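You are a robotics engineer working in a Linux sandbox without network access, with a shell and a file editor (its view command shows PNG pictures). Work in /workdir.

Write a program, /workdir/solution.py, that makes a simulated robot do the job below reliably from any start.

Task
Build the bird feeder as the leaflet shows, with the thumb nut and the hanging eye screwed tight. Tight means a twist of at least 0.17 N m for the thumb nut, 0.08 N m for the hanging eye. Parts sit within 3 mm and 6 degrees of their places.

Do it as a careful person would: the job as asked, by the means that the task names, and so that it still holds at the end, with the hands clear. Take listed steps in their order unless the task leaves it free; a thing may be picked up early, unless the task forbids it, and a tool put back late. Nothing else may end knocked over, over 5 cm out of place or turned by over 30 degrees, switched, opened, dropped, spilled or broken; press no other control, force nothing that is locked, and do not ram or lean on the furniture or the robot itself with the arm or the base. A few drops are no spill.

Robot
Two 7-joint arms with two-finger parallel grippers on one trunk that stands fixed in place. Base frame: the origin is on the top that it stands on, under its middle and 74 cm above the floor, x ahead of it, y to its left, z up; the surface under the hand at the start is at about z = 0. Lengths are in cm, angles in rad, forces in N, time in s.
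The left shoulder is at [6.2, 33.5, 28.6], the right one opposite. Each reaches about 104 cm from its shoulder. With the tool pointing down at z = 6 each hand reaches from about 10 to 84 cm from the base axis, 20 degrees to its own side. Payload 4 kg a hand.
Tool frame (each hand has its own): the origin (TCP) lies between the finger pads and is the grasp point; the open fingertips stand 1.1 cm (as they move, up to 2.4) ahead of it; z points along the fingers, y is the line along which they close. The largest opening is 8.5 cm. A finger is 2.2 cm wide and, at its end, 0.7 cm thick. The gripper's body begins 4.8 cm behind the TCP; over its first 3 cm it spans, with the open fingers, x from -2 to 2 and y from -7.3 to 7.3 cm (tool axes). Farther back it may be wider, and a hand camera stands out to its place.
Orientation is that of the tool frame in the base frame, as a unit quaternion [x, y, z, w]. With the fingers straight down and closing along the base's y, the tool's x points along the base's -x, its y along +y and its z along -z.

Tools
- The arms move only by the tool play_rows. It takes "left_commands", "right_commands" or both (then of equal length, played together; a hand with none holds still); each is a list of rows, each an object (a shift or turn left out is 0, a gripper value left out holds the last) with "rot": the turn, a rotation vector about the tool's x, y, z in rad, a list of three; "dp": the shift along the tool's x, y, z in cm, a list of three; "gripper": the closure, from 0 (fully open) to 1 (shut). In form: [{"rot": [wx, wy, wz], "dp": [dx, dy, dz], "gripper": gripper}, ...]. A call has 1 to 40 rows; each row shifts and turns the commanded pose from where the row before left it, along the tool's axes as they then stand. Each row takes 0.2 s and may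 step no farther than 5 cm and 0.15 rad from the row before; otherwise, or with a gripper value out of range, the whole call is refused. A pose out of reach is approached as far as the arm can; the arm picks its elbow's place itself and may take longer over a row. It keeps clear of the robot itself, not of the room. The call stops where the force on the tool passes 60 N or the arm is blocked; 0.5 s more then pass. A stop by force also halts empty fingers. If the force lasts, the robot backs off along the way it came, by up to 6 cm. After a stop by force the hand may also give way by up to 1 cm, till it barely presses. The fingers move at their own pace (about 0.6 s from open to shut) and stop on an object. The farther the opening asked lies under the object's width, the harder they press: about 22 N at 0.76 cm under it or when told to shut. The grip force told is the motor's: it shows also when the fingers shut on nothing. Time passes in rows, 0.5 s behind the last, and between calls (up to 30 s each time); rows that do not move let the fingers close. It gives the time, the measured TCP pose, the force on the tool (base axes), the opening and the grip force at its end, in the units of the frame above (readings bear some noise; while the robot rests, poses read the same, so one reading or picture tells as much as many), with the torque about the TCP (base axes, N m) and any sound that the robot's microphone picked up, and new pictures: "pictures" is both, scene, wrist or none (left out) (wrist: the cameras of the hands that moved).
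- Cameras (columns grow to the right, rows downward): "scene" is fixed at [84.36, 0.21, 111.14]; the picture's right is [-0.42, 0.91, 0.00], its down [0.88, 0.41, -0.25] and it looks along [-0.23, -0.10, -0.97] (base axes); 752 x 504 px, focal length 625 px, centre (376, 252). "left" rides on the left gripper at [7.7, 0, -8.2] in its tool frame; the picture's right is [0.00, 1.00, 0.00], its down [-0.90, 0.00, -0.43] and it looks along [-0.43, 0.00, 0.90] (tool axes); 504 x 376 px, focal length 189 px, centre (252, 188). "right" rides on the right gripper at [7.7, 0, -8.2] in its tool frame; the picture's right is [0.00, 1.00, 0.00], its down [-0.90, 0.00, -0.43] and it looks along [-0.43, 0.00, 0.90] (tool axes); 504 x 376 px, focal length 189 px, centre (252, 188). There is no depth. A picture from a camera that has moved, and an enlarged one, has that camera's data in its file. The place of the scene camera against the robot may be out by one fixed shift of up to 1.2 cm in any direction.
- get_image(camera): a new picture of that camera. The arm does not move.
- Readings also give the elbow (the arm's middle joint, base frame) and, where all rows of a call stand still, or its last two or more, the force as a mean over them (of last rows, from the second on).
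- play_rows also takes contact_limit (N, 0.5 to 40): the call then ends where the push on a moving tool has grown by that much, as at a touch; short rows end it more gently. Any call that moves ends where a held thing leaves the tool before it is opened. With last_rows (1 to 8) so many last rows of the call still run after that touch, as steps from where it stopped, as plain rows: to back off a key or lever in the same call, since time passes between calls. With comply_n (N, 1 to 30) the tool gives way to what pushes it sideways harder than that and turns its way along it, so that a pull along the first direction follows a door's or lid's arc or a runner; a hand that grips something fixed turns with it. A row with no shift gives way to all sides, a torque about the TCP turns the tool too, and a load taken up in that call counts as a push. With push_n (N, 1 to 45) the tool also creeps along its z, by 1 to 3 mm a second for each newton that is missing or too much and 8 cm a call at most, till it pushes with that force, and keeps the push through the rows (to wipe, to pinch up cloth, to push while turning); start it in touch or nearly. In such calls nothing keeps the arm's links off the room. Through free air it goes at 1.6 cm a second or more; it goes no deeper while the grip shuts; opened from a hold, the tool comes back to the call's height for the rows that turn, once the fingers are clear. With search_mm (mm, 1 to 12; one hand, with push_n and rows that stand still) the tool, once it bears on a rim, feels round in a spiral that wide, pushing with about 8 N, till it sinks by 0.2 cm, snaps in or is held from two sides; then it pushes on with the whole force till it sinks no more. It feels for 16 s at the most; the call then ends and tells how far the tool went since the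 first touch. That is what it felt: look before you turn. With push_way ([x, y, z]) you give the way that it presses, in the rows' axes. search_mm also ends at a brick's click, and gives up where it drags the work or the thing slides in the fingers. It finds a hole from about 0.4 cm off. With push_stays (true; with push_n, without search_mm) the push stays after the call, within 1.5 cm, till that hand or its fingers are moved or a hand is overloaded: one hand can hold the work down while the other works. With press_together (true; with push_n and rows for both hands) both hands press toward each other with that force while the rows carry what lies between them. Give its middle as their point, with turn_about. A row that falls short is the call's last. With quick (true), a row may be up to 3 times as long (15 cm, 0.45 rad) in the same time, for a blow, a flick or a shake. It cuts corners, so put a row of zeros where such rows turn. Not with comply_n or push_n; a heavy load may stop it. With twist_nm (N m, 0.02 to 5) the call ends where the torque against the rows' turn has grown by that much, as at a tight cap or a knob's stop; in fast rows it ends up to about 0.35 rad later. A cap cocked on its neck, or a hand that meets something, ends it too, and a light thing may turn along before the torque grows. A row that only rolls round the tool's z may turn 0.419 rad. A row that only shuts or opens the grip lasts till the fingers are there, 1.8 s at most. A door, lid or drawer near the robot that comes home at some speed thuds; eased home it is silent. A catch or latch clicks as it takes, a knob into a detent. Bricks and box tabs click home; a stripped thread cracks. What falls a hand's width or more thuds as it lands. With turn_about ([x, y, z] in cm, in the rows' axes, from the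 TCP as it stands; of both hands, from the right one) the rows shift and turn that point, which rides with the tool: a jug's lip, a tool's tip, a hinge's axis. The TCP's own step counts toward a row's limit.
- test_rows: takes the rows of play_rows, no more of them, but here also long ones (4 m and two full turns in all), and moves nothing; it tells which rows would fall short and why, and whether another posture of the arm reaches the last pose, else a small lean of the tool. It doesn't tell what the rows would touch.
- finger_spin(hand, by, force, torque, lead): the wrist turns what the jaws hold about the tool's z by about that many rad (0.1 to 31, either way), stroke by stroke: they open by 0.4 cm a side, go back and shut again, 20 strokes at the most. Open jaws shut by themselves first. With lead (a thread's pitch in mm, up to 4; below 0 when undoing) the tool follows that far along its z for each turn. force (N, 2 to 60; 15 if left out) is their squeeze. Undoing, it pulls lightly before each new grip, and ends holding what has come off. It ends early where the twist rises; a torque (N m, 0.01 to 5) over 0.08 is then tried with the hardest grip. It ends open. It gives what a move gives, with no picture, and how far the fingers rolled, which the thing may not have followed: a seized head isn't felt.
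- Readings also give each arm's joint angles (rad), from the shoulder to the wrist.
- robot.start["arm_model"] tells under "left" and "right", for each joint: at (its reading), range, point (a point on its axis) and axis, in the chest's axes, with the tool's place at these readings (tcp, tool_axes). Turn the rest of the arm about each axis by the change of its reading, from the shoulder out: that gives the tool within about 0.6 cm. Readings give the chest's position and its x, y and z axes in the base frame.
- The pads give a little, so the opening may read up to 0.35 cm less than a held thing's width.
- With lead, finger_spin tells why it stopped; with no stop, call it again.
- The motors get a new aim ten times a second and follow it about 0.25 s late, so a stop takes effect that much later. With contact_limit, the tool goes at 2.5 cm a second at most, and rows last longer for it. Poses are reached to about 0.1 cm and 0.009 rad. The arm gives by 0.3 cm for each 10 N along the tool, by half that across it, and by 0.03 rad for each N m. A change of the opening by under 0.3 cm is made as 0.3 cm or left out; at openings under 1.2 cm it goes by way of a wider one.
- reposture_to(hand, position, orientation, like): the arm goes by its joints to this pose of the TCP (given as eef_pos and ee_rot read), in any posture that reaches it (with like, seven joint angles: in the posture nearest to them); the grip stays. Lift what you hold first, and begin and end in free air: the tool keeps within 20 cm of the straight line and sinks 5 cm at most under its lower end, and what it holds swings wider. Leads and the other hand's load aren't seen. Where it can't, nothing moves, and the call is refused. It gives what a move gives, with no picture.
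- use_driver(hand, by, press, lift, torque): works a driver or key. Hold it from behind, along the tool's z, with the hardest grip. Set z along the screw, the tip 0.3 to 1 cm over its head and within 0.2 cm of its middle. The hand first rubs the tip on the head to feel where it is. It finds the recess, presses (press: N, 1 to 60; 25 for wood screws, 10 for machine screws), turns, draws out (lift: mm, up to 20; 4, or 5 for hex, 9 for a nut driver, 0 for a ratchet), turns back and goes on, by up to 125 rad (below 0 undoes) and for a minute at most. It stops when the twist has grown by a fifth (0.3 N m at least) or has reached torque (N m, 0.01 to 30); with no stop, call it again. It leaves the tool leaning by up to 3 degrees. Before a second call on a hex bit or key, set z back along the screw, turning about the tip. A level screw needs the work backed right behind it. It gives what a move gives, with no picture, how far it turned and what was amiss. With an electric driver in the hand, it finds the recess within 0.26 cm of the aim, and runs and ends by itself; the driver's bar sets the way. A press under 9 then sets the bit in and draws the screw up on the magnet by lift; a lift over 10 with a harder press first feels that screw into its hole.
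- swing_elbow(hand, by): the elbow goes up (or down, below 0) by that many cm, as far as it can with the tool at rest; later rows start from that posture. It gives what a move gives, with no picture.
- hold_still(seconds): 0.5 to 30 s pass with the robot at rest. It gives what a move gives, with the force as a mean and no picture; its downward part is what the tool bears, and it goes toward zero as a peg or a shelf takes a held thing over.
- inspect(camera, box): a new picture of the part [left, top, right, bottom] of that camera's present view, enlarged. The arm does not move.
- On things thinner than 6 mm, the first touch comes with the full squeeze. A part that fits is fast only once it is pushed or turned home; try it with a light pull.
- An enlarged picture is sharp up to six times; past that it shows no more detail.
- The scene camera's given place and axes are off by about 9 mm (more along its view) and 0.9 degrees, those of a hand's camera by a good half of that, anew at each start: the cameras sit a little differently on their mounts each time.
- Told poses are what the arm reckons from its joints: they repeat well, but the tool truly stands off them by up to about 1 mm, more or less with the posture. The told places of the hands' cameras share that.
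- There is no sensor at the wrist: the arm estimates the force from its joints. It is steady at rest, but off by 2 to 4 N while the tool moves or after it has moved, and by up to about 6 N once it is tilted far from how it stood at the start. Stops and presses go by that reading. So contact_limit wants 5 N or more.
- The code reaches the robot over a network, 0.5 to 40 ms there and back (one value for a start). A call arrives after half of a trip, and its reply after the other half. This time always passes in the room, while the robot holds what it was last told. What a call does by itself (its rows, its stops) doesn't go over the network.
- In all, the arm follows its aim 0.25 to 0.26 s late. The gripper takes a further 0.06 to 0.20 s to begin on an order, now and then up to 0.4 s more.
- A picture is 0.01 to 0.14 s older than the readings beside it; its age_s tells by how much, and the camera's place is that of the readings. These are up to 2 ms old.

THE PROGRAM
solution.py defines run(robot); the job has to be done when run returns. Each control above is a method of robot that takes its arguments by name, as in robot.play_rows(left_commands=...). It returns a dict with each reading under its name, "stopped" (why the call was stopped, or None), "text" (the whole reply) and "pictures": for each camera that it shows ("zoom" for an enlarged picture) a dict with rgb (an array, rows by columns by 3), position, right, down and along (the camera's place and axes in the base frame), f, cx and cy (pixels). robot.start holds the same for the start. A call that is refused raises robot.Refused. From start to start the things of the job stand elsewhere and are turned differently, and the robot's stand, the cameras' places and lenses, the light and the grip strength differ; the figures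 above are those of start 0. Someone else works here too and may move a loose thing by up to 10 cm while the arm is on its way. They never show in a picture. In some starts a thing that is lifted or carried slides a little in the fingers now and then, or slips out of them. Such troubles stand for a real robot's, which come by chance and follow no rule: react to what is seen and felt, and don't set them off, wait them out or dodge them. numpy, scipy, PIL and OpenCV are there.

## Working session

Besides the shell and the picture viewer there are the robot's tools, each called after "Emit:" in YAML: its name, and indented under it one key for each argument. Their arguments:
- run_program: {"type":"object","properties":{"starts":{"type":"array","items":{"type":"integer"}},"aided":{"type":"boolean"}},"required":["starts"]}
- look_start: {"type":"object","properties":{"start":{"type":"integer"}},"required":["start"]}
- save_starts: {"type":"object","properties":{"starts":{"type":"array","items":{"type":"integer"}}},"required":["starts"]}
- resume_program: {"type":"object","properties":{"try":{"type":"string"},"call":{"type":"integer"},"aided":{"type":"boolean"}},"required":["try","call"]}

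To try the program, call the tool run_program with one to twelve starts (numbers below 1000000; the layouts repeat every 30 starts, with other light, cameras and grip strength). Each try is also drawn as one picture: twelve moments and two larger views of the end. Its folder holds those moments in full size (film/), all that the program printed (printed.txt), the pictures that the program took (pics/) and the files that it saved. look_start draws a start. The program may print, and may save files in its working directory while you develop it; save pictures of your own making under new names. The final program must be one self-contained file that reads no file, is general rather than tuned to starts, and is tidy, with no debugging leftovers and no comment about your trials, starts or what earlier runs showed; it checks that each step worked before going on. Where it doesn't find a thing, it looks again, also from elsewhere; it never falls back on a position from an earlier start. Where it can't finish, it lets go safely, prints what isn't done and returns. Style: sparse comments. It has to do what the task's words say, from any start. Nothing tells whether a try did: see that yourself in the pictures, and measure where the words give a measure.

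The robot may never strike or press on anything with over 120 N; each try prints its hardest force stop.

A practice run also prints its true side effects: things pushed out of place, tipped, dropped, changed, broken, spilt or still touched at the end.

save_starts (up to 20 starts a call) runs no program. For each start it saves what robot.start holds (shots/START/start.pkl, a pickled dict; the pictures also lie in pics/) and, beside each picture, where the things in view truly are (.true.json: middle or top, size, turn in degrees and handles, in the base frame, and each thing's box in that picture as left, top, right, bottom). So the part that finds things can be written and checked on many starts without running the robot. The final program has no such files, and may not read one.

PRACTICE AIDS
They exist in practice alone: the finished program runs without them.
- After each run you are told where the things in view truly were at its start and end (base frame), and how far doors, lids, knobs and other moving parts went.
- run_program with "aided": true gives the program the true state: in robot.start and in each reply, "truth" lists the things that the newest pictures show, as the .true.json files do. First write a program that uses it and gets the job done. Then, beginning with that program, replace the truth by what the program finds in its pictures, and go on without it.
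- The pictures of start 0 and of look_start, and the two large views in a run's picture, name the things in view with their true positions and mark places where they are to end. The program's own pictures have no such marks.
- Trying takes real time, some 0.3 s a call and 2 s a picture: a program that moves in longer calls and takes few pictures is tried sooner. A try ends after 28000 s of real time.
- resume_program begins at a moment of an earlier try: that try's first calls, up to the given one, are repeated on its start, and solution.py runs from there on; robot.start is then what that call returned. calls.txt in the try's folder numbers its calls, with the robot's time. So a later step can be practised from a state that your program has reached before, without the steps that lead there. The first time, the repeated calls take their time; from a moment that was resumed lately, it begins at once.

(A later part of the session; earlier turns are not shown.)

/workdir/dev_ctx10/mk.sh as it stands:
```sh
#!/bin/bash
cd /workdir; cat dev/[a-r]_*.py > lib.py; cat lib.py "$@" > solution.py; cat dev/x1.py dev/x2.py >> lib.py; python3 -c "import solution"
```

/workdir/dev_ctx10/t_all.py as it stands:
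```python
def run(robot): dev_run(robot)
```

Emit:
run_program:
  starts: [530,531,532,533,534,535,536,537,538,539]

```text
start 530: the program ran to its end; ended at 1014 s after 699 calls; force stops 0; side effects: none; picture: runs/048_start530/film.png
truly, at the start (base frame, cm): feeder base middle [42.6, 7.8, 11.3], turned 44.0 degrees; perch middle [51.1, -32.2, 2.3], turned -69.0 degrees; perch middle [73.0, -17.3, 2.3], turned -30.0 degrees; perch middle [71.3, -25.3, 2.3], turned 16.0 degrees; perch middle [28.6, -15.3, 2.3], turned 94.0 degrees; seed cone middle [37.2, 23.7, 1.4], turned 4.0 degrees; port ring middle [18.8, -12.1, 1.6], turned 39.0 degrees; seed tube middle [38.9, -13.6, 2.8], turned -138.0 degrees; port ring middle [48.8, -6.7, 1.6], turned 40.0 degrees; seed tube middle [13.0, 6.4, 2.8], turned -72.0 degrees; feeder roof middle [59.9, -28.8, 2.3], turned 134.0 degrees; thumb nut middle [25.7, 25.6, 0.8], turned 70.0 degrees; hanging eye middle [63.3, -5.9, 0.8], turned 131.0 degrees; leaflet middle [39.1, -43.3, 13.3], turned 126.0 degrees; perch holder middle [53.7, -17.0, 1.1], turned 135.0 degrees
truly, at the end (base frame, cm): feeder base middle [42.6, 7.8, 11.3], turned 44.0 degrees; perch middle [48.9, 7.7, 3.1], turned -91.0 degrees; perch middle [42.6, 1.6, 3.1], turned -1.0 degrees; perch middle [36.4, 7.9, 3.1], turned 89.0 degrees; perch middle [42.7, 14.0, 3.1], turned -1.0 degrees; seed cone middle [42.7, 7.9, 2.9], turned 51.0 degrees; port ring middle [42.6, 7.9, 9.7], turned 134.0 degrees; seed tube middle [42.6, 7.8, 13.3], turned -138.0 degrees; port ring middle [42.7, 7.8, 2.4], turned 44.0 degrees; seed tube middle [42.7, 7.9, 6.0], turned -148.0 degrees; feeder roof middle [42.6, 7.7, 17.7], turned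 143.0 degrees; thumb nut middle [42.6, 7.8, 20.7], turned 12.0 degrees; hanging eye middle [42.6, 7.8, 23.8], turned -150.0 degrees; leaflet middle [39.1, -43.3, 13.3], turned 126.0 degrees
Setback: the cone is not where it was.
The feeder is built.

start 531: the program ran to its end; ended at 930 s after 647 calls; force stops 0; side effects: none; picture: runs/048_start531/film.png
truly, at the start (base frame, cm): feeder base middle [38.7, -10.6, 11.3], turned -82.0 degrees; perch middle [17.9, -30.3, 2.3], turned -6.0 degrees; perch middle [37.3, -26.2, 2.3], turned 113.0 degrees; perch middle [30.8, -34.6, 2.3], turned -85.0 degrees; perch middle [22.8, -36.3, 2.3], turned -121.0 degrees; seed cone middle [83.2, -5.8, 1.4], turned 51.0 degrees; port ring middle [56.9, -29.6, 1.6], turned -68.0 degrees; seed tube middle [62.6, -3.9, 2.8], turned 16.0 degrees; port ring middle [62.0, -19.7, 1.6], turned -88.0 degrees; seed tube middle [72.7, -30.4, 2.8], turned -78.0 degrees; feeder roof middle [9.6, -12.4, 2.3], turned -18.0 degrees; thumb nut middle [68.4, -21.8, 0.8], turned -17.0 degrees; hanging eye middle [39.2, -34.9, 0.8], turned -57.0 degrees; perch holder middle [25.0, -16.0, 1.1], turned 0.0 degrees; leaflet middle [20.2, 17.2, 13.3], turned 1.0 degrees
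truly, at the end (base frame, cm): feeder base middle [38.7, -10.6, 11.3], turned -83.0 degrees; perch middle [42.6, -5.8, 3.1], turned -38.0 degrees; perch middle [34.9, -15.5, 3.1], turned -38.0 degrees; perch middle [33.8, -6.8, 3.1], turned 51.0 degrees; perch middle [43.6, -14.4, 3.1], turned -128.0 degrees; seed cone middle [38.8, -10.6, 2.9], turned 107.0 degrees; port ring middle [38.8, -10.6, 9.7], turned 6.0 degrees; seed tube middle [38.8, -10.5, 13.3], turned 51.0 degrees; port ring middle [38.7, -10.7, 2.4], turned -84.0 degrees; seed tube middle [38.7, -10.6, 6.0], turned -11.0 degrees; feeder roof middle [38.7, -10.6, 17.7], turned -11.0 degrees; thumb nut middle [38.7, -10.6, 20.7], turned -56.0 degrees; hanging eye middle [38.7, -10.6, 23.8], turned 7.0 degrees
The feeder is built.

start 532: the program ran to its end; ended at 949 s after 631 calls; force stops 0; side effects: none; picture: runs/048_start532/film.png
truly, at the start (base frame, cm): feeder base middle [55.1, -8.7, 11.3], turned -83.0 degrees; perch middle [66.9, -34.4, 2.3], turned -92.0 degrees; perch middle [38.2, -1.1, 3.5], turned 21.0 degrees; perch middle [41.4, -28.1, 2.3], turned 32.0 degrees; perch middle [20.7, -32.2, 2.3], turned -41.0 degrees; seed cone middle [64.7, -26.3, 1.4], turned 159.0 degrees; port ring middle [54.2, -29.4, 1.6], turned -143.0 degrees; seed tube middle [75.2, -34.5, 2.8], turned 95.0 degrees; port ring middle [73.6, -18.5, 1.6], turned 35.0 degrees; seed tube middle [73.8, -8.4, 2.8], turned -132.0 degrees; feeder roof middle [20.1, -8.5, 2.3], turned -83.0 degrees; thumb nut middle [64.8, 7.2, 0.8], turned -79.0 degrees; hanging eye middle [55.5, -21.7, 0.8], turned -77.0 degrees; perch holder middle [39.1, -8.3, 1.1], turned -8.0 degrees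; leaflet middle [24.0, 16.7, 13.3], turned -1.0 degrees
truly, at the end (base frame, cm): feeder base middle [55.1, -8.7, 11.3], turned -83.0 degrees; perch middle [60.0, -12.6, 3.1], turned 51.0 degrees; perch middle [51.2, -13.6, 3.1], turned -38.0 degrees; perch middle [58.9, -3.9, 3.1], turned -38.0 degrees; port ring middle [55.0, -8.7, 2.4], turned -83.0 degrees; feeder roof middle [55.1, -8.7, 17.7], turned 13.0 degrees; thumb nut middle [55.1, -8.7, 20.7], turned -99.0 degrees; hanging eye middle [55.1, -8.7, 23.8], turned -159.0 degrees
The feeder is built.

start 533: the program ran to its end; ended at 1157 s after 803 calls; force stops 0; side effects: none; picture: runs/048_start533/film.png
truly, at the start (base frame, cm): feeder base middle [44.7, -9.7, 11.3], turned -5.0 degrees; perch middle [62.5, -5.0, 2.3], turned 6.0 degrees; perch middle [52.3, -33.2, 2.3], turned -145.0 degrees; perch middle [67.5, -17.0, 1.2], turned 50.0 degrees; perch middle [24.4, -13.1, 2.3], turned -160.0 degrees; seed cone middle [59.5, 1.6, 1.4], turned 108.0 degrees; port ring middle [26.4, 11.8, 1.6], turned -53.0 degrees; seed tube middle [30.8, 3.4, 2.8], turned -162.0 degrees; port ring middle [7.6, 11.3, 1.6], turned -125.0 degrees; seed tube middle [50.2, 11.6, 2.8], turned -113.0 degrees; feeder roof middle [76.6, -22.7, 2.3], turned 75.0 degrees; thumb nut middle [37.6, 25.3, 0.8], turned -89.0 degrees; hanging eye middle [70.4, -6.7, 0.8], turned 172.0 degrees; perch holder middle [59.5, -20.9, 1.1], turned 142.0 degrees; leaflet middle [39.2, -43.6, 13.3], turned 128.0 degrees
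truly, at the end (base frame, cm): feeder base middle [44.7, -9.7, 11.3], turned -12.0 degrees; perch middle [48.1, -15.0, 3.1], turned 33.0 degrees; perch middle [50.0, -6.4, 3.1], turned -57.0 degrees; perch middle [39.5, -13.1, 3.1], turned -57.0 degrees; perch middle [41.4, -4.5, 3.1], turned -147.0 degrees; seed cone middle [44.8, -9.7, 2.9], turned 98.0 degrees; port ring middle [44.8, -9.7, 2.4], turned 169.0 degrees; seed tube middle [44.8, -9.8, 13.3], turned 140.0 degrees; port ring middle [44.8, -9.8, 9.7], turned 168.0 degrees; seed tube middle [44.8, -9.7, 6.0], turned -156.0 degrees; feeder roof middle [44.8, -9.7, 17.7], turned 48.0 degrees; thumb nut middle [44.7, -9.7, 20.7], turned -145.0 degrees; hanging eye middle [44.7, -9.7, 23.8], turned 123.0 degrees; leaflet middle [39.2, -43.6, 13.3], turned 128.0 degrees
Setback: the perch slipped out of the fingers.
Setback: the perch slipped out of the fingers.
The feeder is built.

start 534: the program ran to its end; ended at 936 s after 643 calls; force stops 0; side effects: none; picture: runs/048_start534/film.png
truly, at the start (base frame, cm): feeder base middle [48.7, -21.8, 11.3], turned 7.0 degrees; perch middle [40.8, -45.2, 2.3], turned -11.0 degrees; perch middle [66.2, -44.6, 2.3], turned -131.0 degrees; perch middle [36.5, -33.6, 2.3], turned -1.0 degrees; perch middle [59.2, -42.1, 2.3], turned 163.0 degrees; seed cone middle [65.5, -36.3, 1.4], turned -146.0 degrees; port ring middle [63.1, -1.0, 1.6], turned -166.0 degrees; seed tube middle [25.1, -6.0, 2.8], turned 48.0 degrees; port ring middle [67.9, -22.7, 1.6], turned -147.0 degrees; seed tube middle [29.1, -17.7, 2.8], turned -88.0 degrees; feeder roof middle [61.9, -62.4, 2.3], turned 122.0 degrees; thumb nut middle [62.3, -15.4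, 0.8], turned -167.0 degrees; hanging eye middle [53.3, -36.3, 0.8], turned 123.0 degrees; leaflet middle [24.5, -61.7, 13.3], turned 97.0 degrees; perch holder middle [51.0, -50.0, 1.1], turned 90.0 degrees
truly, at the end (base frame, cm): feeder base middle [48.7, -21.8, 11.3], turned 7.0 degrees; perch middle [53.6, -25.7, 3.1], turned 52.0 degrees; perch middle [52.6, -16.9, 3.1], turned 142.0 degrees; perch middle [43.9, -18.0, 3.1], turned 53.0 degrees; perch middle [44.9, -26.7, 3.1], turned -38.0 degrees; seed cone middle [48.8, -21.8, 2.9], turned -107.0 degrees; port ring middle [48.7, -21.9, 2.4], turned -173.0 degrees; seed tube middle [48.7, -21.8, 13.3], turned 55.0 degrees; port ring middle [48.8, -21.8, 9.7], turned -173.0 degrees; seed tube middle [48.7, -21.8, 6.0], turned 8.0 degrees; feeder roof middle [48.7, -21.8, 17.7], turned 133.0 degrees; thumb nut middle [48.7, -21.8, 20.7], turned 176.0 degrees; hanging eye middle [48.7, -21.8, 23.8], turned 52.0 degrees; leaflet middle [24.5, -61.7, 13.3], turned 97.0 degrees
The feeder is built.

start 535: the program ran to its end; ended at 1322 s after 790 calls; force stops 0; side effects: none; picture: runs/048_start535/film.png
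truly, at the start (base frame, cm): feeder base middle [38.9, 28.4, 11.3], turned -72.0 degrees; perch middle [35.7, -1.4, 2.3], turned 162.0 degrees; perch middle [59.2, 32.9, 2.3], turned 83.0 degrees; perch middle [48.7, 12.9, 2.3], turned 97.0 degrees; perch middle [54.5, 23.5, 3.5], turned 49.0 degrees; seed cone middle [16.0, 30.4, 1.4], turned -176.0 degrees; port ring middle [34.7, 11.5, 1.6], turned 47.0 degrees; seed tube middle [24.8, -0.9, 2.8], turned -69.0 degrees; port ring middle [15.2, 12.5, 1.6], turned -99.0 degrees; seed tube middle [11.8, 22.5, 2.8], turned 12.0 degrees; feeder roof middle [80.7, 19.9, 2.3], turned 153.0 degrees; thumb nut middle [1.8, 19.1, 0.8], turned 17.0 degrees; hanging eye middle [66.3, 6.1, 0.8], turned 124.0 degrees; leaflet middle [49.8, -22.8, 13.3], turned 165.0 degrees; perch holder middle [55.6, 18.9, 1.1], turned 180.0 degrees
truly, at the end (base frame, cm): feeder base middle [38.9, 28.4, 11.3], turned -72.0 degrees; perch middle [36.1, 22.9, 3.1], turned -27.0 degrees; perch middle [44.5, 25.6, 3.1], turned 63.0 degrees; perch middle [33.4, 31.2, 3.1], turned 63.0 degrees; perch middle [41.8, 34.0, 3.1], turned 153.0 degrees; seed cone middle [38.9, 28.4, 2.9], turned 131.0 degrees; port ring middle [38.9, 28.4, 9.7], turned 17.0 degrees; seed tube middle [39.0, 28.4, 6.0], turned -144.0 degrees; port ring middle [39.0, 28.4, 2.4], turned -162.0 degrees; feeder roof middle [38.9, 28.5, 17.6], turned 51.0 degrees; thumb nut middle [-28.8, 14.1, 0.8], turned -117.0 degrees; hanging eye middle [66.3, 6.1, 0.8], turned 124.0 degrees
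Setback: the nut slipped out of the fingers.
Setback: not found: nut.
Setback: not found: nut.
Setback: not found: nut.
Stopped: not found: nut. Not done: nut, eye

start 536: the program ran to its end; ended at 935 s after 596 calls; force stops 0; side effects: none; picture: runs/048_start536/film.png
truly, at the start (base frame, cm): feeder base middle [63.9, 32.7, 11.3], turned -161.0 degrees; perch middle [59.5, 1.7, 2.3], turned 111.0 degrees; perch middle [68.0, 7.3, 2.3], turned 107.0 degrees; perch middle [37.4, 12.2, 2.3], turned 2.0 degrees; perch middle [69.9, -2.2, 2.3], turned 45.0 degrees; seed cone middle [41.2, 17.7, 1.4], turned -20.0 degrees; port ring middle [40.2, 26.1, 1.6], turned -114.0 degrees; seed tube middle [67.3, 59.0, 2.8], turned 45.0 degrees; port ring middle [35.0, 52.3, 1.6], turned -116.0 degrees; seed tube middle [42.0, 35.9, 2.8], turned 49.0 degrees; feeder roof middle [41.8, -4.4, 2.3], turned 97.0 degrees; thumb nut middle [49.1, 31.4, 0.8], turned 18.0 degrees; hanging eye middle [52.5, -6.8, 0.8], turned -66.0 degrees; leaflet middle [18.8, 3.7, 13.3], turned 88.0 degrees; perch holder middle [51.0, 10.0, 1.1], turned 90.0 degrees
truly, at the end (base frame, cm): feeder base middle [63.9, 32.7, 11.3], turned -162.0 degrees; perch middle [69.5, 29.9, 3.1], turned -117.0 degrees; perch middle [66.6, 38.2, 3.1], turned -27.0 degrees; perch middle [61.1, 27.1, 3.1], turned -27.0 degrees; perch middle [58.3, 35.4, 3.1], turned 63.0 degrees; seed cone middle [63.8, 32.7, 2.9], turned -113.0 degrees; port ring middle [63.9, 32.7, 2.4], turned -72.0 degrees; seed tube middle [63.8, 32.6, 6.0], turned 18.0 degrees; port ring middle [63.8, 32.7, 9.7], turned -72.0 degrees; feeder roof middle [63.9, 32.6, 17.7], turned 99.0 degrees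; thumb nut middle [63.9, 32.7, 20.7], turned 0.0 degrees; hanging eye middle [63.9, 32.7, 23.8], turned 34.0 degrees
The feeder is built.

start 537: the program ran to its end; ended at 912 s after 621 calls; force stops 0; side effects: none; picture: runs/048_start537/film.png
truly, at the start (base frame, cm): feeder base middle [45.1, -11.6, 11.3], turned -141.0 degrees; perch middle [71.2, -23.8, 2.3], turned 177.0 degrees; perch middle [74.7, -29.6, 2.3], turned 79.0 degrees; perch middle [57.3, 7.4, 2.3], turned -6.0 degrees; perch middle [75.2, -16.7, 2.3], turned -115.0 degrees; seed cone middle [30.9, -21.2, 1.4], turned -142.0 degrees; port ring middle [43.2, 7.7, 1.6], turned 141.0 degrees; seed tube middle [47.0, 22.5, 2.8], turned 166.0 degrees; port ring middle [51.4, 13.4, 1.6], turned -131.0 degrees; seed tube middle [22.5, -1.4, 2.8], turned -82.0 degrees; feeder roof middle [68.8, -41.1, 2.3], turned 157.0 degrees; thumb nut middle [64.4, -6.5, 0.8], turned 13.0 degrees; hanging eye middle [52.8, -23.3, 0.8], turned 64.0 degrees; perch holder middle [64.3, -20.5, 1.1], turned 135.0 degrees; leaflet middle [46.4, -51.3, 13.3], turned 147.0 degrees
truly, at the end (base frame, cm): feeder base middle [45.1, -11.6, 11.3], turned -141.0 degrees; perch middle [44.5, -17.7, 3.1], turned 173.0 degrees; perch middle [51.3, -12.2, 3.1], turned -97.0 degrees; perch middle [45.8, -5.4, 3.1], turned -6.0 degrees; perch middle [39.0, -10.9, 3.1], turned -96.0 degrees; seed cone middle [45.2, -11.5, 2.9], turned -79.0 degrees; port ring middle [45.1, -11.6, 9.7], turned 124.0 degrees; seed tube middle [45.1, -11.7, 6.0], turned 172.0 degrees; port ring middle [45.2, -11.6, 2.4], turned -141.0 degrees; seed tube middle [45.1, -11.6, 13.3], turned -80.0 degrees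; feeder roof middle [45.1, -11.6, 17.7], turned 141.0 degrees; thumb nut middle [45.1, -11.6, 20.7], turned -16.0 degrees; hanging eye middle [45.1, -11.6, 23.8], turned -171.0 degrees; leaflet middle [46.4, -51.3, 13.3], turned 147.0 degrees
The feeder is built.

start 538: the program ran to its end; ended at 1070 s after 661 calls; force stops 0; side effects: none; picture: runs/048_start538/film.png
truly, at the start (base frame, cm): feeder base middle [46.4, -8.1, 11.3], turned -120.0 degrees; perch middle [60.0, -2.2, 2.3], turned 73.0 degrees; perch middle [33.2, -14.6, 2.3], turned 151.0 degrees; perch middle [58.0, 5.7, 2.3], turned 82.0 degrees; perch middle [73.3, -10.7, 2.3], turned 142.0 degrees; seed cone middle [21.2, -9.5, 1.4], turned -105.0 degrees; port ring middle [15.0, 8.6, 1.6], turned -57.0 degrees; seed tube middle [36.0, 24.7, 2.8], turned -153.0 degrees; port ring middle [18.3, 20.6, 1.6], turned -143.0 degrees; seed tube middle [41.0, 9.4, 2.8], turned -127.0 degrees; feeder roof middle [80.4, -27.8, 2.3], turned -176.0 degrees; thumb nut middle [43.6, 16.6, 0.8], turned 71.0 degrees; hanging eye middle [68.1, -21.2, 0.8], turned 121.0 degrees; perch holder middle [57.3, -20.5, 1.1], turned 135.0 degrees; leaflet middle [33.3, -50.5, 13.3], turned 155.0 degrees
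truly, at the end (base frame, cm): feeder base middle [46.5, -8.1, 11.3], turned -121.0 degrees; perch middle [52.5, -6.5, 3.1], turned -76.0 degrees; perch middle [44.9, -2.1, 3.1], turned -165.0 degrees; perch middle [40.4, -9.6, 3.1], turned 104.0 degrees; perch middle [48.0, -14.1, 3.1], turned -164.0 degrees; port ring middle [46.5, -8.1, 2.4], turned 150.0 degrees; feeder roof middle [46.5, -8.1, 17.7], turned 171.0 degrees; thumb nut middle [46.5, -8.1, 20.7], turned 44.0 degrees; hanging eye middle [46.5, -8.1, 23.8], turned 76.0 degrees; leaflet middle [33.3, -50.5, 13.3], turned 155.0 degrees
Setback: the tube is not where it was.
The feeder is built.

start 539: the program ran to its end; ended at 1199 s after 842 calls; force stops 0; side effects: none; picture: runs/048_start539/film.png
truly, at the start (base frame, cm): feeder base middle [23.1, 24.3, 11.3], turned -162.0 degrees; perch middle [47.9, 39.1, 2.3], turned -11.0 degrees; perch middle [27.7, 59.3, 2.3], turned 100.0 degrees; perch middle [19.6, 46.5, 2.3], turned -24.0 degrees; perch middle [22.8, 57.8, 2.3], turned -44.0 degrees; seed cone middle [16.4, 39.1, 1.4], turned -102.0 degrees; port ring middle [6.4, 17.3, 1.6], turned 23.0 degrees; seed tube middle [-2.5, 24.0, 2.8], turned -177.0 degrees; port ring middle [-11.4, 13.0, 1.6], turned -121.0 degrees; seed tube middle [10.9, 6.6, 2.8], turned -66.0 degrees; feeder roof middle [58.8, 50.7, 2.3], turned 165.0 degrees; thumb nut middle [10.4, 46.1, 0.8], turned 177.0 degrees; hanging eye middle [38.6, 66.1, 0.8], turned -91.0 degrees; leaflet middle [58.5, 17.0, 13.3], turned -132.0 degrees; perch holder middle [34.6, 43.1, 1.1], turned -135.0 degrees
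truly, at the end (base frame, cm): feeder base middle [23.1, 24.3, 11.3], turned -166.0 degrees; perch middle [17.8, 27.6, 3.1], turned 58.0 degrees; perch middle [26.3, 29.6, 3.1], turned -31.0 degrees; seed cone middle [23.1, 24.3, 2.9], turned -116.0 degrees; port ring middle [23.1, 24.3, 2.4], turned 14.0 degrees; seed tube middle [23.1, 24.3, 6.0], turned -177.0 degrees; port ring middle [23.1, 24.3, 9.7], turned 104.0 degrees; feeder roof middle [23.1, 24.3, 17.7], turned -159.0 degrees; thumb nut middle [23.1, 24.3, 20.7], turned -101.0 degrees; hanging eye middle [23.1, 24.3, 23.8], turned -167.0 degrees
Setback: the ring slipped out of the fingers.
Setback: the eye slipped out of the fingers.
The feeder is built.
```

```bash
cd /workdir && cmp solution.py tmp/final_048.py && cat dev/f_spot.py | grep -v "^ *LOG(" | sed -n 1,193p
```

```text
# ---------------------------------------------------------------- spotting things

# Green, orange and blank spots on the leaflet: across from its middle, and up its face.
LEAFLET_SPOTS = (
    [(-15, 20.7), (-5, 20.3), (2.6, 19.8), (7.6, 19.8), (12.6, 19.8), (17.6, 19.8), (15, 23.1), (-17, 10.8), (-13.4, 10.8),
     (-5.1, 14.8), (4.8, 10.6), (15, 10.8), (5, 2.3), (12.1, 4.4), (18.1, 4.4)],
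    [(15, 15), (5, 6.3), (13.8, 4.4), (16.4, 4.4), (15.1, 5.7), (15.1, 3.1)],
    [(x, t) for x in (-19, -10, 0, 10, 19) for t in (15, 24)] + [(x, t) for x in (-10, 0) for t in (2, 6, 11)] + [(-19, 5)])


def find_leaflet(view, known):
    """The leaflet's pose by the colours of its pictures, and how well they fit."""
    spots = [vec(0, -9.7, 0) + np.array(group) @ [(1, 0, 0), unit((0, 13.2, 26.5))] for group in LEAFLET_SPOTS]
    green, orange = view.tint("green"), view.tint("orange")
    blank = np.clip(5 * (view.smooth / view.white).min(2) - 2.5, 0, 1) * (1 - np.maximum(green, orange))
    hidden, unknown = view.covered(known, 4), (0.2, 0.2, 0.7)
    maps = [np.where(hidden, value, image).astype(np.float32) for image, value in zip((green, orange, blank), unknown)]

    def scores(places, yaw):
        found = []
        for group, image, value in zip(spots, blurred, unknown):
            points = places[:, None] + group @ rot_z(yaw).T
            found.append(np.where(view.shows(points), view.sample(image, view.project(points)), value).mean(1))
        return (0.65 * found[0] + 0.35 * found[1]) * found[2]

    best = (0.0, vec(45, 0, 0), 0.0)
    for reach, step, swing, turns in ((90, 1.5, PI, 61), (3, 0.4, 0.15, 15), (0.6, 0.15, 0.03, 7)):
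        _, place, middle = best
        grid = np.arange(-reach, reach + 0.01, step)
        places = place + np.stack(np.meshgrid(grid, grid, [0]), -1).reshape(-1, 3)
        places = places[(np.abs(places[:, 0] - 45) < 50) & view.shows(places + 10 * UP, -100)]
        blurred = [cv2.GaussianBlur(image, (0, 0), np.clip(0.5 * step * view.scale(place), 1, 5)) for image in maps]
        best = (0.0, place, middle)
        for yaw in middle + np.linspace(-swing, swing, turns):
            facing = places[(view.frame.p - places) @ (rot_z(yaw) @ vec(0, -2, 1)) > 0]
            if len(facing):
                score = scores(facing, yaw)
                best = max(best, (score.max(), facing[score.argmax()], yaw), key=lambda entry: entry[0])
    return Pose(best[1], rot_z(best[2])), best[0]


def outlines(image, faint):
    """Edges as doubled angles, so that a slope counts alike either way."""
    dx, dy = (np.atleast_3d(cv2.Sobel(image, cv2.CV_32F, *order, scale=1 / 8)) for order in ((1, 0), (0, 1)))
    xx, yy, xy = (dx * dx).sum(2), (dy * dy).sum(2), (dx * dy).sum(2)
    return np.dstack([xx - yy, 2 * xy]) / (xx + yy + faint ** 2)[..., None]


def colour_of(view, tint):
    """Steel also shows as anything grey that is much darker or lighter than the table."""
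    if tint != "steel":
        return view.tint(tint)
    ratio = np.log((view.smooth + 4) / (view.white + 4))
    light = ratio.mean(2) - np.log(cv2.medianBlur(view.rgb, 61).mean(2) + 4) + np.log(view.white.mean() + 4)
    stark = np.clip(np.maximum(light / 0.08, -light / 0.25) - 1, 0, 1) * np.clip(10 * (ratio[..., 2] - ratio[..., 0]) + 1, 0, 1)
    return np.maximum(view.tint(tint), stark) * (1 - view.tint("green"))


def resting(kind, tilt, yaw, floor=0.0):
    """The pose of a thing at rest with its middle over the origin."""
    R = rot_z(yaw) @ rot_x(tilt * DEG)
    return Pose(vec(*-(R @ BOUNDS[kind][0])[:2], floor - (tilt and (SKINS[kind] @ R.T)[:, 2].min())), R)


@functools.cache
def rests(kind):
    poses = []
    for tilt in RESTS[kind]:
        upright = tilt % 180 == 0
        span = 1 if upright and kind in ROUND + ("base",) else 180 if upright or kind in ("ring", "tube") else 360
        poses += [resting(kind, tilt, yaw * DEG) for yaw in range(0, span, 5 if kind == "holder" else 10 if kind == "perch" else 15)]
    return poses


class Matcher:
    """Slides the silhouettes of things over the part of a picture round a point."""

    def __init__(self, view, kind, centre, reach, known):
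        self.kind, self.centre = kind, centre
        size = np.linalg.norm(PAINTED[kind] - BOUNDS[kind][0], axis=2).max() + 1.5
        self.scale = 4 if size > 6 else 8
        self.patch = view.patch(centre, size + reach, self.scale)
        self.canvas = view.patch(centre, size, self.scale)
        covered, colour = self.patch.covered(known, 1), colour_of(self.patch, TINT_OF[kind])
        edges = outlines(self.patch.smooth, 0.02 * view.white.mean())
        for thing in known:
            if thing.kind in ("base", "holder") and thing.distance(centre[None], size + reach)[0] < size + reach:
                lines = np.zeros(covered.shape, np.uint8)
                x, y = np.rint(self.patch.project(thing.pose @ seen_edges(self.patch, thing, [], 1000)[0])).astype(int).T
                lines[y, x] = 1
                edges[grown(lines, 2) > 0] = 0
        self.maps = np.dstack([np.where(covered, 0.3, colour), colour * ~covered, edges]).astype(np.float32)

    def scores(self, pose):
        inside = self.canvas.silhouette(pose @ PAINTED[self.kind])
        round_it = grown(inside, 4) - grown(inside, 1)
        edges = outlines(cv2.GaussianBlur(inside.astype(np.float32), (0, 0), 0.8), 1.0)
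        pattern = np.dstack([inside / inside.sum(), -0.7 * round_it / round_it.sum(), edges / np.linalg.norm(edges, axis=2).sum()])
        return cv2.matchTemplate(self.maps, pattern.astype(np.float32), cv2.TM_CCORR) / 2

    def best(self, poses):
        """For each pose, its score and where it fits best."""
        found = []
        for pose in poses:
            middle = pose @ BOUNDS[self.kind][0]
            pose = pose.shifted(self.patch.on_level(self.patch.middle, middle[2]) - middle)
            scores = self.scores(pose)
            _, score, _, corner = cv2.minMaxLoc(scores)
            there = self.patch.on_level(self.patch.middle + corner - (vec(*scores.shape) - 1) / 2, middle[2])
            found.append((score, pose.shifted(there - pose @ BOUNDS[self.kind][0])))
        return found


def alike(things, kind):
    """The things that could be taken for a kind by their colour."""
    return [thing for thing in things if TINT_OF.get(thing.kind, TINT_OF[kind]) == TINT_OF[kind]]


def attitudes(kind):
    """Turns of a thing that cover all the ways it can look, about 20 degrees apart."""
    count = {"perch": 100, "eye": 100, "ring": 200, "tube": 200}.get(kind, 300)
    heights = 1 - (np.arange(count // 2 if kind in ("ring", "tube") else count) + 0.5) * 2 / count
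    return [rot_z(2.39996 * k) @ rot_x(math.acos(z)) @ rot_z(roll)
            for k, z in enumerate(heights) for roll in np.arange(1 if kind in ROUND else 9) * PI / 9]


def locate(views, kind, point, reach, known, hunches=()):
    """Fits a thing that may lie any way at all round a point, from views of it from several sides."""
    fits = (fit_shape(views, kind, pose, vec(0.15, 0.15, 0.25, 0.02, 0.02, 0.2), others=known) for pose in hunches)
    best = max((fit for fit in fits if fit.count > 80), key=lambda fit: fit.support, default=Fit(Pose(point)))
    if best.support > 0.6:
        return best
    middle, eyes = BOUNDS[kind][0], np.array([view.frame.p for view in views])
    poses = [Pose(point - R @ middle, R) for R in attitudes(kind)]
    guesses = []
    for matches in zip(*(Matcher(view, kind, point, reach, alike(known, kind)).best(poses) for view in views)):
        for pair in itertools.combinations(range(len(views)), 2):
            rays = unit([matches[k][1] @ middle - eyes[k] for k in pair])
            square = np.eye(3) - rays[:, :, None] * rays[:, None]
            centre = np.linalg.solve(square.sum(0) + 1e-3 * np.eye(3), np.einsum("nij,nj->i", square, eyes[list(pair)]) + 1e-3 * point)
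            miss = np.linalg.norm(np.einsum("nij,nj->ni", square, centre - eyes[list(pair)]), axis=1).sum()
            R = matches[0][1].R
            guesses.append((sum(matches[k][0] for k in pair) - 0.3 * max(0, miss - 0.3), Pose(centre - R @ middle, R)))
    tried, spread = [], vec(0.2, 0.2, 0.25, 0.12, 0.12, 0.12)
    for _, pose in sorted(guesses, key=lambda entry: -entry[0]):
        if len(tried) < 8 and best.support < 0.8 and all(pose.apart(other, 2) > 0.9 for other in tried):
            tried.append(pose)
            fit = fit_shape(views, kind, pose, spread, others=known, count=200)
            fit = fit_shape(views, kind, fit.pose, spread / 2, others=known)
            taken = any(other.kind == kind and norm(other.centre - fit.pose @ middle) < 1.2 for other in known)
            if fit.count > 80 and fit.support > best.support + 0.02 and not taken:
                best = fit
    return best


def blobs(view, kind, known):
    """Patches of a thing's colour on the table that no known thing accounts for: their middles and half sizes."""
    mask = ((colour_of(view, TINT_OF[kind]) > 0.5) & ~view.covered(known, 2)).astype(np.uint8)
    mask = cv2.morphologyEx(cv2.morphologyEx(mask, cv2.MORPH_CLOSE, np.ones((3, 3))), cv2.MORPH_OPEN, np.ones((3, 3)))
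    _, _, stats, middles = cv2.connectedComponentsWithStats(mask)
    least, most = {"base": (40, 600), "holder": (30, 400), "roof": (20, 300), "tube": (5, 200), "ring": (4, 200)}.get(kind, (1.2, 100))
    for (_, _, width, height, area), middle in zip(stats[1:], middles[1:]):
        point = view.on_level(middle, 1.5)
        scale = view.scale(point)
        if -25 < point[0] < 100 and abs(point[1]) < 95 and least < area / scale ** 2 < most and max(width, height) < 40 * scale:
            yield point, np.clip(max(width, height) / scale / 2, 1.5, 10)


def on_table(view, thing, known):
    """Whether what shows round a thing is mostly bare table."""
    radius = np.linalg.norm(PAINTED[thing.kind] - BOUNDS[thing.kind][0], axis=2).max()
    patch = view.patch(thing.centre, radius + 3, 3)
    inside = patch.silhouette(thing.pose @ FACETS[thing.kind])
    round_it = (grown(inside, 7) > grown(inside, 2)) & ~patch.covered(known, 2)
    ratio = np.log((patch.smooth[round_it] + 4) / (view.white + 4))
    return round_it.sum() < 40 or np.mean((np.ptp(ratio, axis=1) < 0.09) & (ratio.mean(1) > -0.35)) > 0.55


def best_turn(view, thing):
    """The turn of the base at which its sockets show best."""
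    points, ways, painted = seen_edges(view, thing, [], 600)

    def score(pose):
        pixels, normals, _ = edge_motion(view, pose @ points, ways @ pose.R.T, thing.centre)
        return view.edge_profiles(pixels, normals, 2, thing.kind, painted)[1].max(1)[on_sockets].mean()

    on_sockets = np.abs(np.hypot(*points[:, :2].T) - SOCKET_RADIUS) < 1
    poses = [thing.pose @ Pose(R=rot_z(angle * DEG)) for angle in range(-45, 45, 2)]
    return max(poses, key=score) if on_sockets.any() else thing.pose
```

View /workdir/runs/048_start535/film.png

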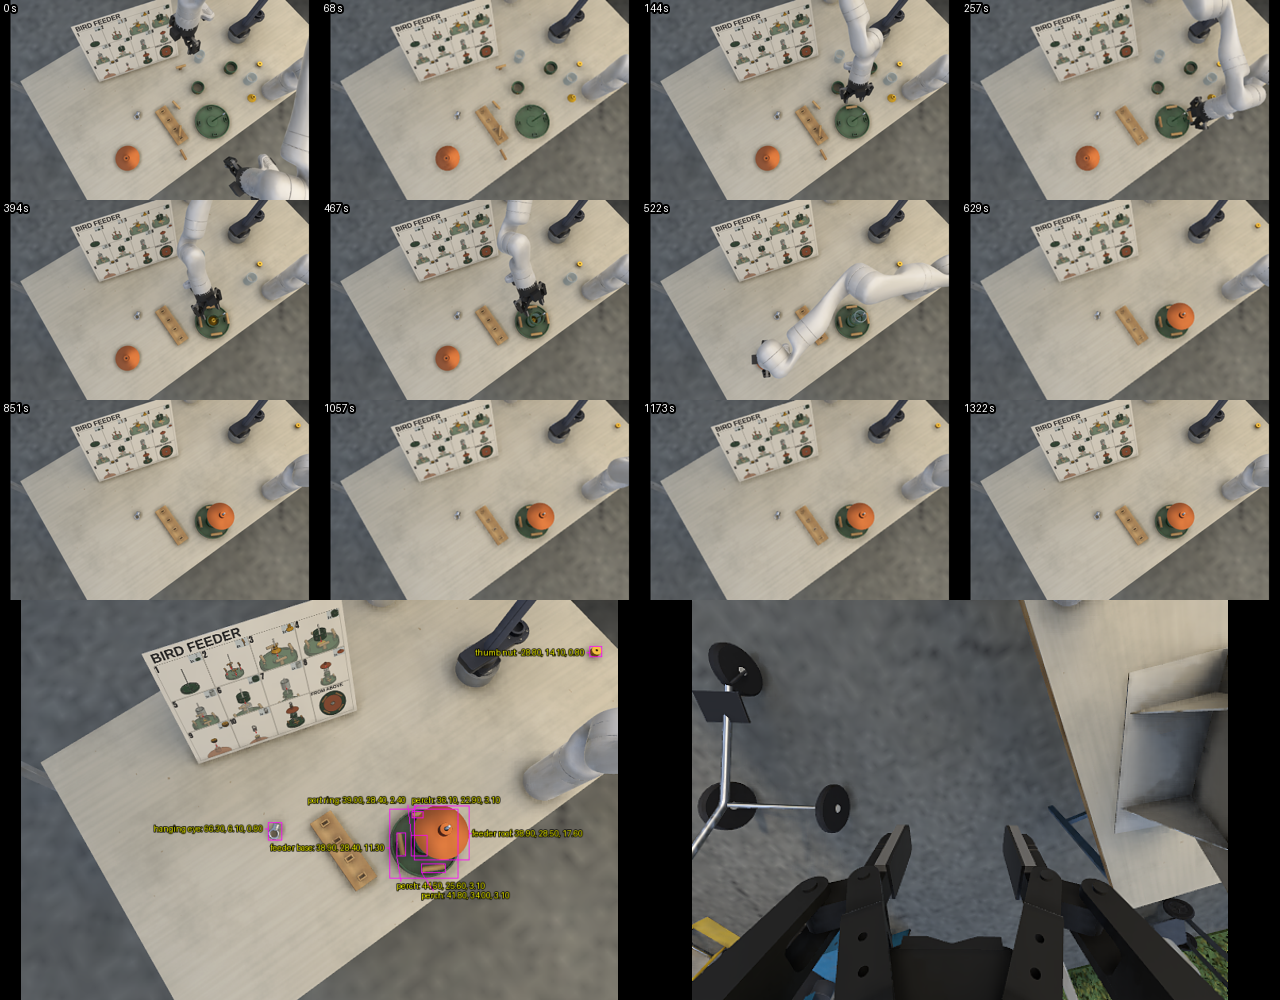

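```bash
cd /workdir && grep -n "blobs(" dev/[a-r]_*.py; sed -n '/def spot/,/def review/p' dev/g_look.py | grep -v "^ *LOG(" | head -90; cat tmp/tr.py; bash dev/mk.sh dev/x1.py dev/x2.py dev/t_all.py
```

```text
dev/f_spot.py:158:def blobs(view, kind, known):
dev/g_look.py:128:                spots = [spot for spot in blobs(view, kind, rig.things) if all(norm(spot[0] - old) > 0.7 for old in tried)]
dev/k_work.py:66:            spots = [(point, reach) for point, reach in blobs(views[-1], kind, alike(rig.things, kind))
import sys,glob,pickle
run=glob.glob('/workdir/runs/'+sys.argv[1].replace('_','_start'))[0]; names=sys.argv[2].split(','); last={}
for f in sorted(glob.glob(run+'/v_*.pkl')):
    d=pickle.load(open(f,'rb')); T=d.get('truth') or []
    row=[(t['name'].split()[-1],t['centre'],t['yaw'],t['tilt']) for t in T if any(n in t['name'] for n in names)]
    new=[r for r in row if str(r) not in last]
    for r in new: last[str(r)]=1
    if new: print(f[-7:-4],[b for b in d['by'] if b not in('close_up','fit_standing')][0],*new)
```

Emit:
run_program:
  starts: [537]
  aided: true

```text
start 537: the program ran to its end; ended at 940 s after 648 calls; force stops 0; side effects: none; picture: runs/049_start537/film.png
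truly, at the start (base frame, cm): feeder base middle [45.1, -11.6, 11.3], turned -141.0 degrees; perch middle [71.2, -23.8, 2.3], turned 177.0 degrees; perch middle [74.7, -29.6, 2.3], turned 79.0 degrees; perch middle [57.3, 7.4, 2.3], turned -6.0 degrees; perch middle [75.2, -16.7, 2.3], turned -115.0 degrees; seed cone middle [30.9, -21.2, 1.4], turned -142.0 degrees; port ring middle [43.2, 7.7, 1.6], turned 141.0 degrees; seed tube middle [47.0, 22.5, 2.8], turned 166.0 degrees; port ring middle [51.4, 13.4, 1.6], turned -131.0 degrees; seed tube middle [22.5, -1.4, 2.8], turned -82.0 degrees; feeder roof middle [68.8, -41.1, 2.3], turned 157.0 degrees; thumb nut middle [64.4, -6.5, 0.8], turned 13.0 degrees; hanging eye middle [52.8, -23.3, 0.8], turned 64.0 degrees; perch holder middle [64.3, -20.5, 1.1], turned 135.0 degrees; leaflet middle [46.4, -51.3, 13.3], turned 147.0 degrees
truly, at the end (base frame, cm): feeder base middle [45.1, -11.6, 11.3], turned -141.0 degrees; perch middle [44.5, -17.8, 3.1], turned 174.0 degrees; perch middle [51.3, -12.3, 3.1], turned -96.0 degrees; perch middle [45.8, -5.4, 3.1], turned -7.0 degrees; perch middle [39.0, -10.9, 3.1], turned -96.0 degrees; seed cone middle [45.1, -11.6, 2.9], turned -104.0 degrees; port ring middle [45.2, -11.6, 9.7], turned 128.0 degrees; seed tube middle [45.1, -11.6, 6.0], turned 174.0 degrees; port ring middle [45.2, -11.6, 2.4], turned -141.0 degrees; seed tube middle [45.2, -11.5, 13.3], turned -74.0 degrees; feeder roof middle [45.2, -11.6, 17.7], turned 151.0 degrees; thumb nut middle [45.1, -11.6, 20.7], turned -26.0 degrees; hanging eye middle [45.1, -11.6, 23.8], turned 24.0 degrees; leaflet middle [46.4, -51.3, 13.3], turned 147.0 degrees
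The feeder is built. #230
```

```bash
cd /workdir && cp tmp/final_048.py solution.py; for r in 048_start537 049_start537 043_start507; do n=$(grep -n finger_spin runs/$r/calls.txt | head -1 | cut -d: -f1); echo $r $n; sed -n "$((n-62)),$((n+6))p" runs/$r/calls.txt | awk '{printf "%s%.1f ", substr($4,1,1), $2-t; t=$2} END {print ""}'; done; python3 tmp/tr.py 049_537 ring,roof,nut | tail -14 | cut -c1-200; grep "stroke\|spin\|stopped" runs/049_start537/log.txt | head -18 | cut -c1-230; sed -n 108,150p dev/g_look.py | grep -v "^ *LOG("
```

```text
048_start537 495
p508.1 p2.5 i0.0 p1.2 i0.0 p1.7 i0.0 t0.7 p2.4 i0.0 i0.0 p1.9 i0.0 i0.1 p1.8 p1.1 p2.7 i0.0 p2.2 p0.6 p7.4 p1.1 p0.7 p2.8 p1.1 p1.1 p6.1 p0.9 p3.2 p1.1 p1.1 p8.5 p1.1 p3.3 p1.1 p1.1 p8.1 p1.6 p3.3 p1.1 p1.1 p1.1 p7.7 p1.6 p3.4 p1.1 p1.1 p6.1 p1.1 p3.3 p1.1 p1.1 p6.1 p0.9 p3.3 p1.1 p1.1 p1.1 p2.8 p1.4 p1.1 p0.7 f57.7 f15.8 f11.4 p1.2 p1.1 i0.0 i0.4 
049_start537 492
p494.6 p0.9 p1.1 i0.0 g0.2 i0.3 t1.2 p2.6 p0.9 g0.0 g0.2 i0.0 p1.2 p2.5 i0.0 p1.7 i0.0 p1.6 i0.0 t0.3 p2.3 i0.0 i0.0 p1.8 i0.0 i0.1 p1.7 p1.2 p2.6 i0.0 p1.6 p0.8 p6.5 p1.1 p0.7 p2.9 p1.1 p0.9 p8.9 p0.9 p3.4 p1.1 p1.1 p6.1 p1.1 p3.3 p1.1 p1.1 p6.8 p1.9 p3.3 p1.1 p0.9 p8.1 p0.9 p3.4 p1.1 p0.9 p2.7 p1.2 p0.9 p0.7 f48.3 f53.7 f11.2 p0.9 p1.3 i0.0 i0.5 
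043_start507 501
p502.6 i0.0 i0.0 p1.9 i0.0 i0.1 p1.8 p2.9 i0.0 p1.4 p0.7 p6.2 p1.4 p0.7 p2.9 p1.1 p1.2 p7.3 p0.9 p3.1 p1.2 p1.1 p10.1 p0.9 p3.3 p1.1 p1.1 p7.7 p0.9 p3.3 p1.1 p1.2 p1.1 p7.3 p0.9 p3.3 p1.1 p0.9 p6.2 p1.1 p3.3 p1.1 p1.1 p6.5 p0.9 p3.3 p1.2 p0.9 p7.7 p0.9 p3.3 p1.2 p1.1 p6.8 p1.9 p3.3 p1.2 p1.1 p3.5 p1.2 p0.9 p0.7 f49.7 f11.3 p1.0 p1.1 i0.0 i0.3 g0.1 
159 seat_part ('ring', [45.1, -11.6, 9.7], 128.0, 0)
178 grasp ('roof', [68.7, -41.1, 2.3], 157.0, 0)
179 fit_held ('roof', [68.7, -41.1, 9.3], 157.0, 0)
180 line_up ('roof', [48.3, -18.9, 31.8], 151.0, 0)
182 fit_held ('roof', [45.1, -11.6, 27.4], 151.0, 0)
183 fit_held ('roof', [45.2, -11.6, 23.3], 151.0, 0)
184 fit_held ('roof', [45.1, -11.5, 17.7], 151.0, 0)
185 seat_part ('roof', [45.1, -11.5, 17.6], 151.0, 0)
192 grasp ('nut', [64.4, -6.5, 0.8], 6.0, 0)
193 fit_held ('nut', [64.4, -6.5, 7.9], 6.0, 0)
194 line_up ('nut', [45.1, -11.5, 30.3], 0.0, 0)
196 fit_held ('nut', [45.1, -11.5, 25.8], 0.0, 0)
198 fit_held ('nut', [45.1, -11.6, 21.5], 0.0, 0)
199 screw ('ring', [45.2, -11.6, 9.7], 128.0, 0) ('roof', [45.2, -11.6, 17.7], 151.0, 0) ('nut', [45.1, -11.6, 20.7], -26.0, 0)
   stroke 0 True 3.14 [-0.05  0.01 -0.  ] 2.31 F[-1.5  0.5  0. ] M[0.13 0.14 0.31] #198
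   stroke 1 True 3.14 [-0.03  0.   -0.  ] 2.31 F[-1.2 -0.3 -2.1] M[-0.15 -0.17 -0.02] #198
   stroke 2 True 3.14 [-0.03  0.03 -0.06] 2.31 F[-1.1  0.7 -0.3] M[-0.17 -0.08  0.02] #198
   stroke 3 True 3.14 [-0.04 -0.02 -0.12] 2.31 F[ 0.1  0.7 -1.5] M[-0.13  0.04  0.01] #198
   stroke 4 True 3.14 [-0.05  0.   -0.12] 2.31 F[-0.6  0.3 -1. ] M[-0.08 -0.07  0.1 ] #198
   stopped: stopped in row 7 (right hand): the torque grew by the amount asked; the commanded pose is now the measured one #198
   stroke 5 False 0.65 [-0.02  0.   -0.18] 2.31 F[-2.6  0.9 -0.9] M[-0.2  -0.37  0.03] #198
   spin time: 644.9 | fingers rolled: 12.601 | strokes: 5 #198
   stopped: the twist at the wrist rose to the torque asked for #198
   spin time: 698.6 | fingers rolled: 9.041 | strokes: 5 | stopped: the twist at the wrist rose to the torque asked for #198
   stopped: the twist at the wrist rose to the torque asked for #198
   spin time: 709.8 | fingers rolled: 0.017 | strokes: 2 | stopped: the twist at the wrist rose to the torque asked for #198
   stroke 0 True 3.14 [-0.29 -0.13  0.2 ] 0.54 F[-1.1  1.6 -2.3] M[-0.37 -0.1  -0.02] #228
   stopped: stopped in row 6 (right hand): the torque grew by the amount asked; the commanded pose is now the measured one #228
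   stroke 1 False 0.6 [-0.15 -0.1  -0.12] 0.54 F[-2.1  1.1 -2.1] M[-0.2  -0.28  0.  ] #228
   stroke 1 True 3.14 [-0.27 -0.1  -0.14] 0.54 F[-4.1 -2.8 -0.4] M[-0.04 -0.29  0.02] #228
   stroke 2 True 3.14 [-0.26 -0.11 -0.21] 0.54 F[-4.3 -2.4 -1.5] M[ 0.11 -0.17  0.03] #228
   stroke 3 True 3.14 [-0.22 -0.08 -0.22] 0.54 F[-2.4 -0.9 -1.5] M[-0.15  0.17  0.15] #228
        return best[1]

    def find(self, view, kind, spots, least):
        """Tries spots, the likeliest first; tells whether anything was found."""
        guesses = [self.guesses(view, kind, point, reach)[0] for point, reach in spots]
        count = len(self.rig.things)
        guesses = [(score, guess) for score, guess in guesses if score > least and on_table(view, guess, self.rig.things)]
        for _, guess in sorted(guesses, key=lambda entry: -entry[0])[:6]:
            thing = kind in self.rig.missing() and self.confirm(guess)
            if thing and thing.kind in self.rig.missing():
                self.rig.add(thing)
        return len(self.rig.things) > count

    def search(self, view, kinds=tuple(COUNTS)):
        """Adds the missing things that a view shows."""
        rig = self.rig
        for kind in kinds:
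            tried = []
            while kind in rig.missing() and kind != "leaflet":
                spots = [spot for spot in blobs(view, kind, rig.things) if all(norm(spot[0] - old) > 0.7 for old in tried)]
                tried += [point for point, _ in spots]
                if not self.find(view, kind, spots, 0.42):
                    break
            if kind == "leaflet" and kind in rig.missing():
                pose, score = find_leaflet(view, rig.things)
                if score > 0.36:
                    rig.add(Thing(kind, pose, 0.5 + self.doubt_at(pose.p)))
        for kind in set(kinds) & set(rig.missing()) - set(FIXTURES):
            points = np.array([holder.pose @ vec(0, y, 3) for holder in rig.of_kind("holder") for y in HOLDER_SOCKETS]).reshape(-1, 3)
            points = points[view.shows(points, 5)]
            self.find(view, kind, [(point, 3.5) for point in points[view.unhidden(points, [])]], 0.27)

    def review(self, view, things):
        """Forgets those things that a view shows to be gone, and puts the others right."""
        for thing in things:
            points = (thing.pose @ SKINS[thing.kind])[::5]
            screens = [other for other in self.beside(thing) if not other.fitted or other.kind == "roof"]
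            if np.mean(view.shows(points, 5) & view.unhidden(points, screens)) < 0.7:
                continue
            doubt = max(0.2, thing.doubt, self.doubt_at(thing.centre))
            fit = self.fit_standing(thing, doubt, [view])
```

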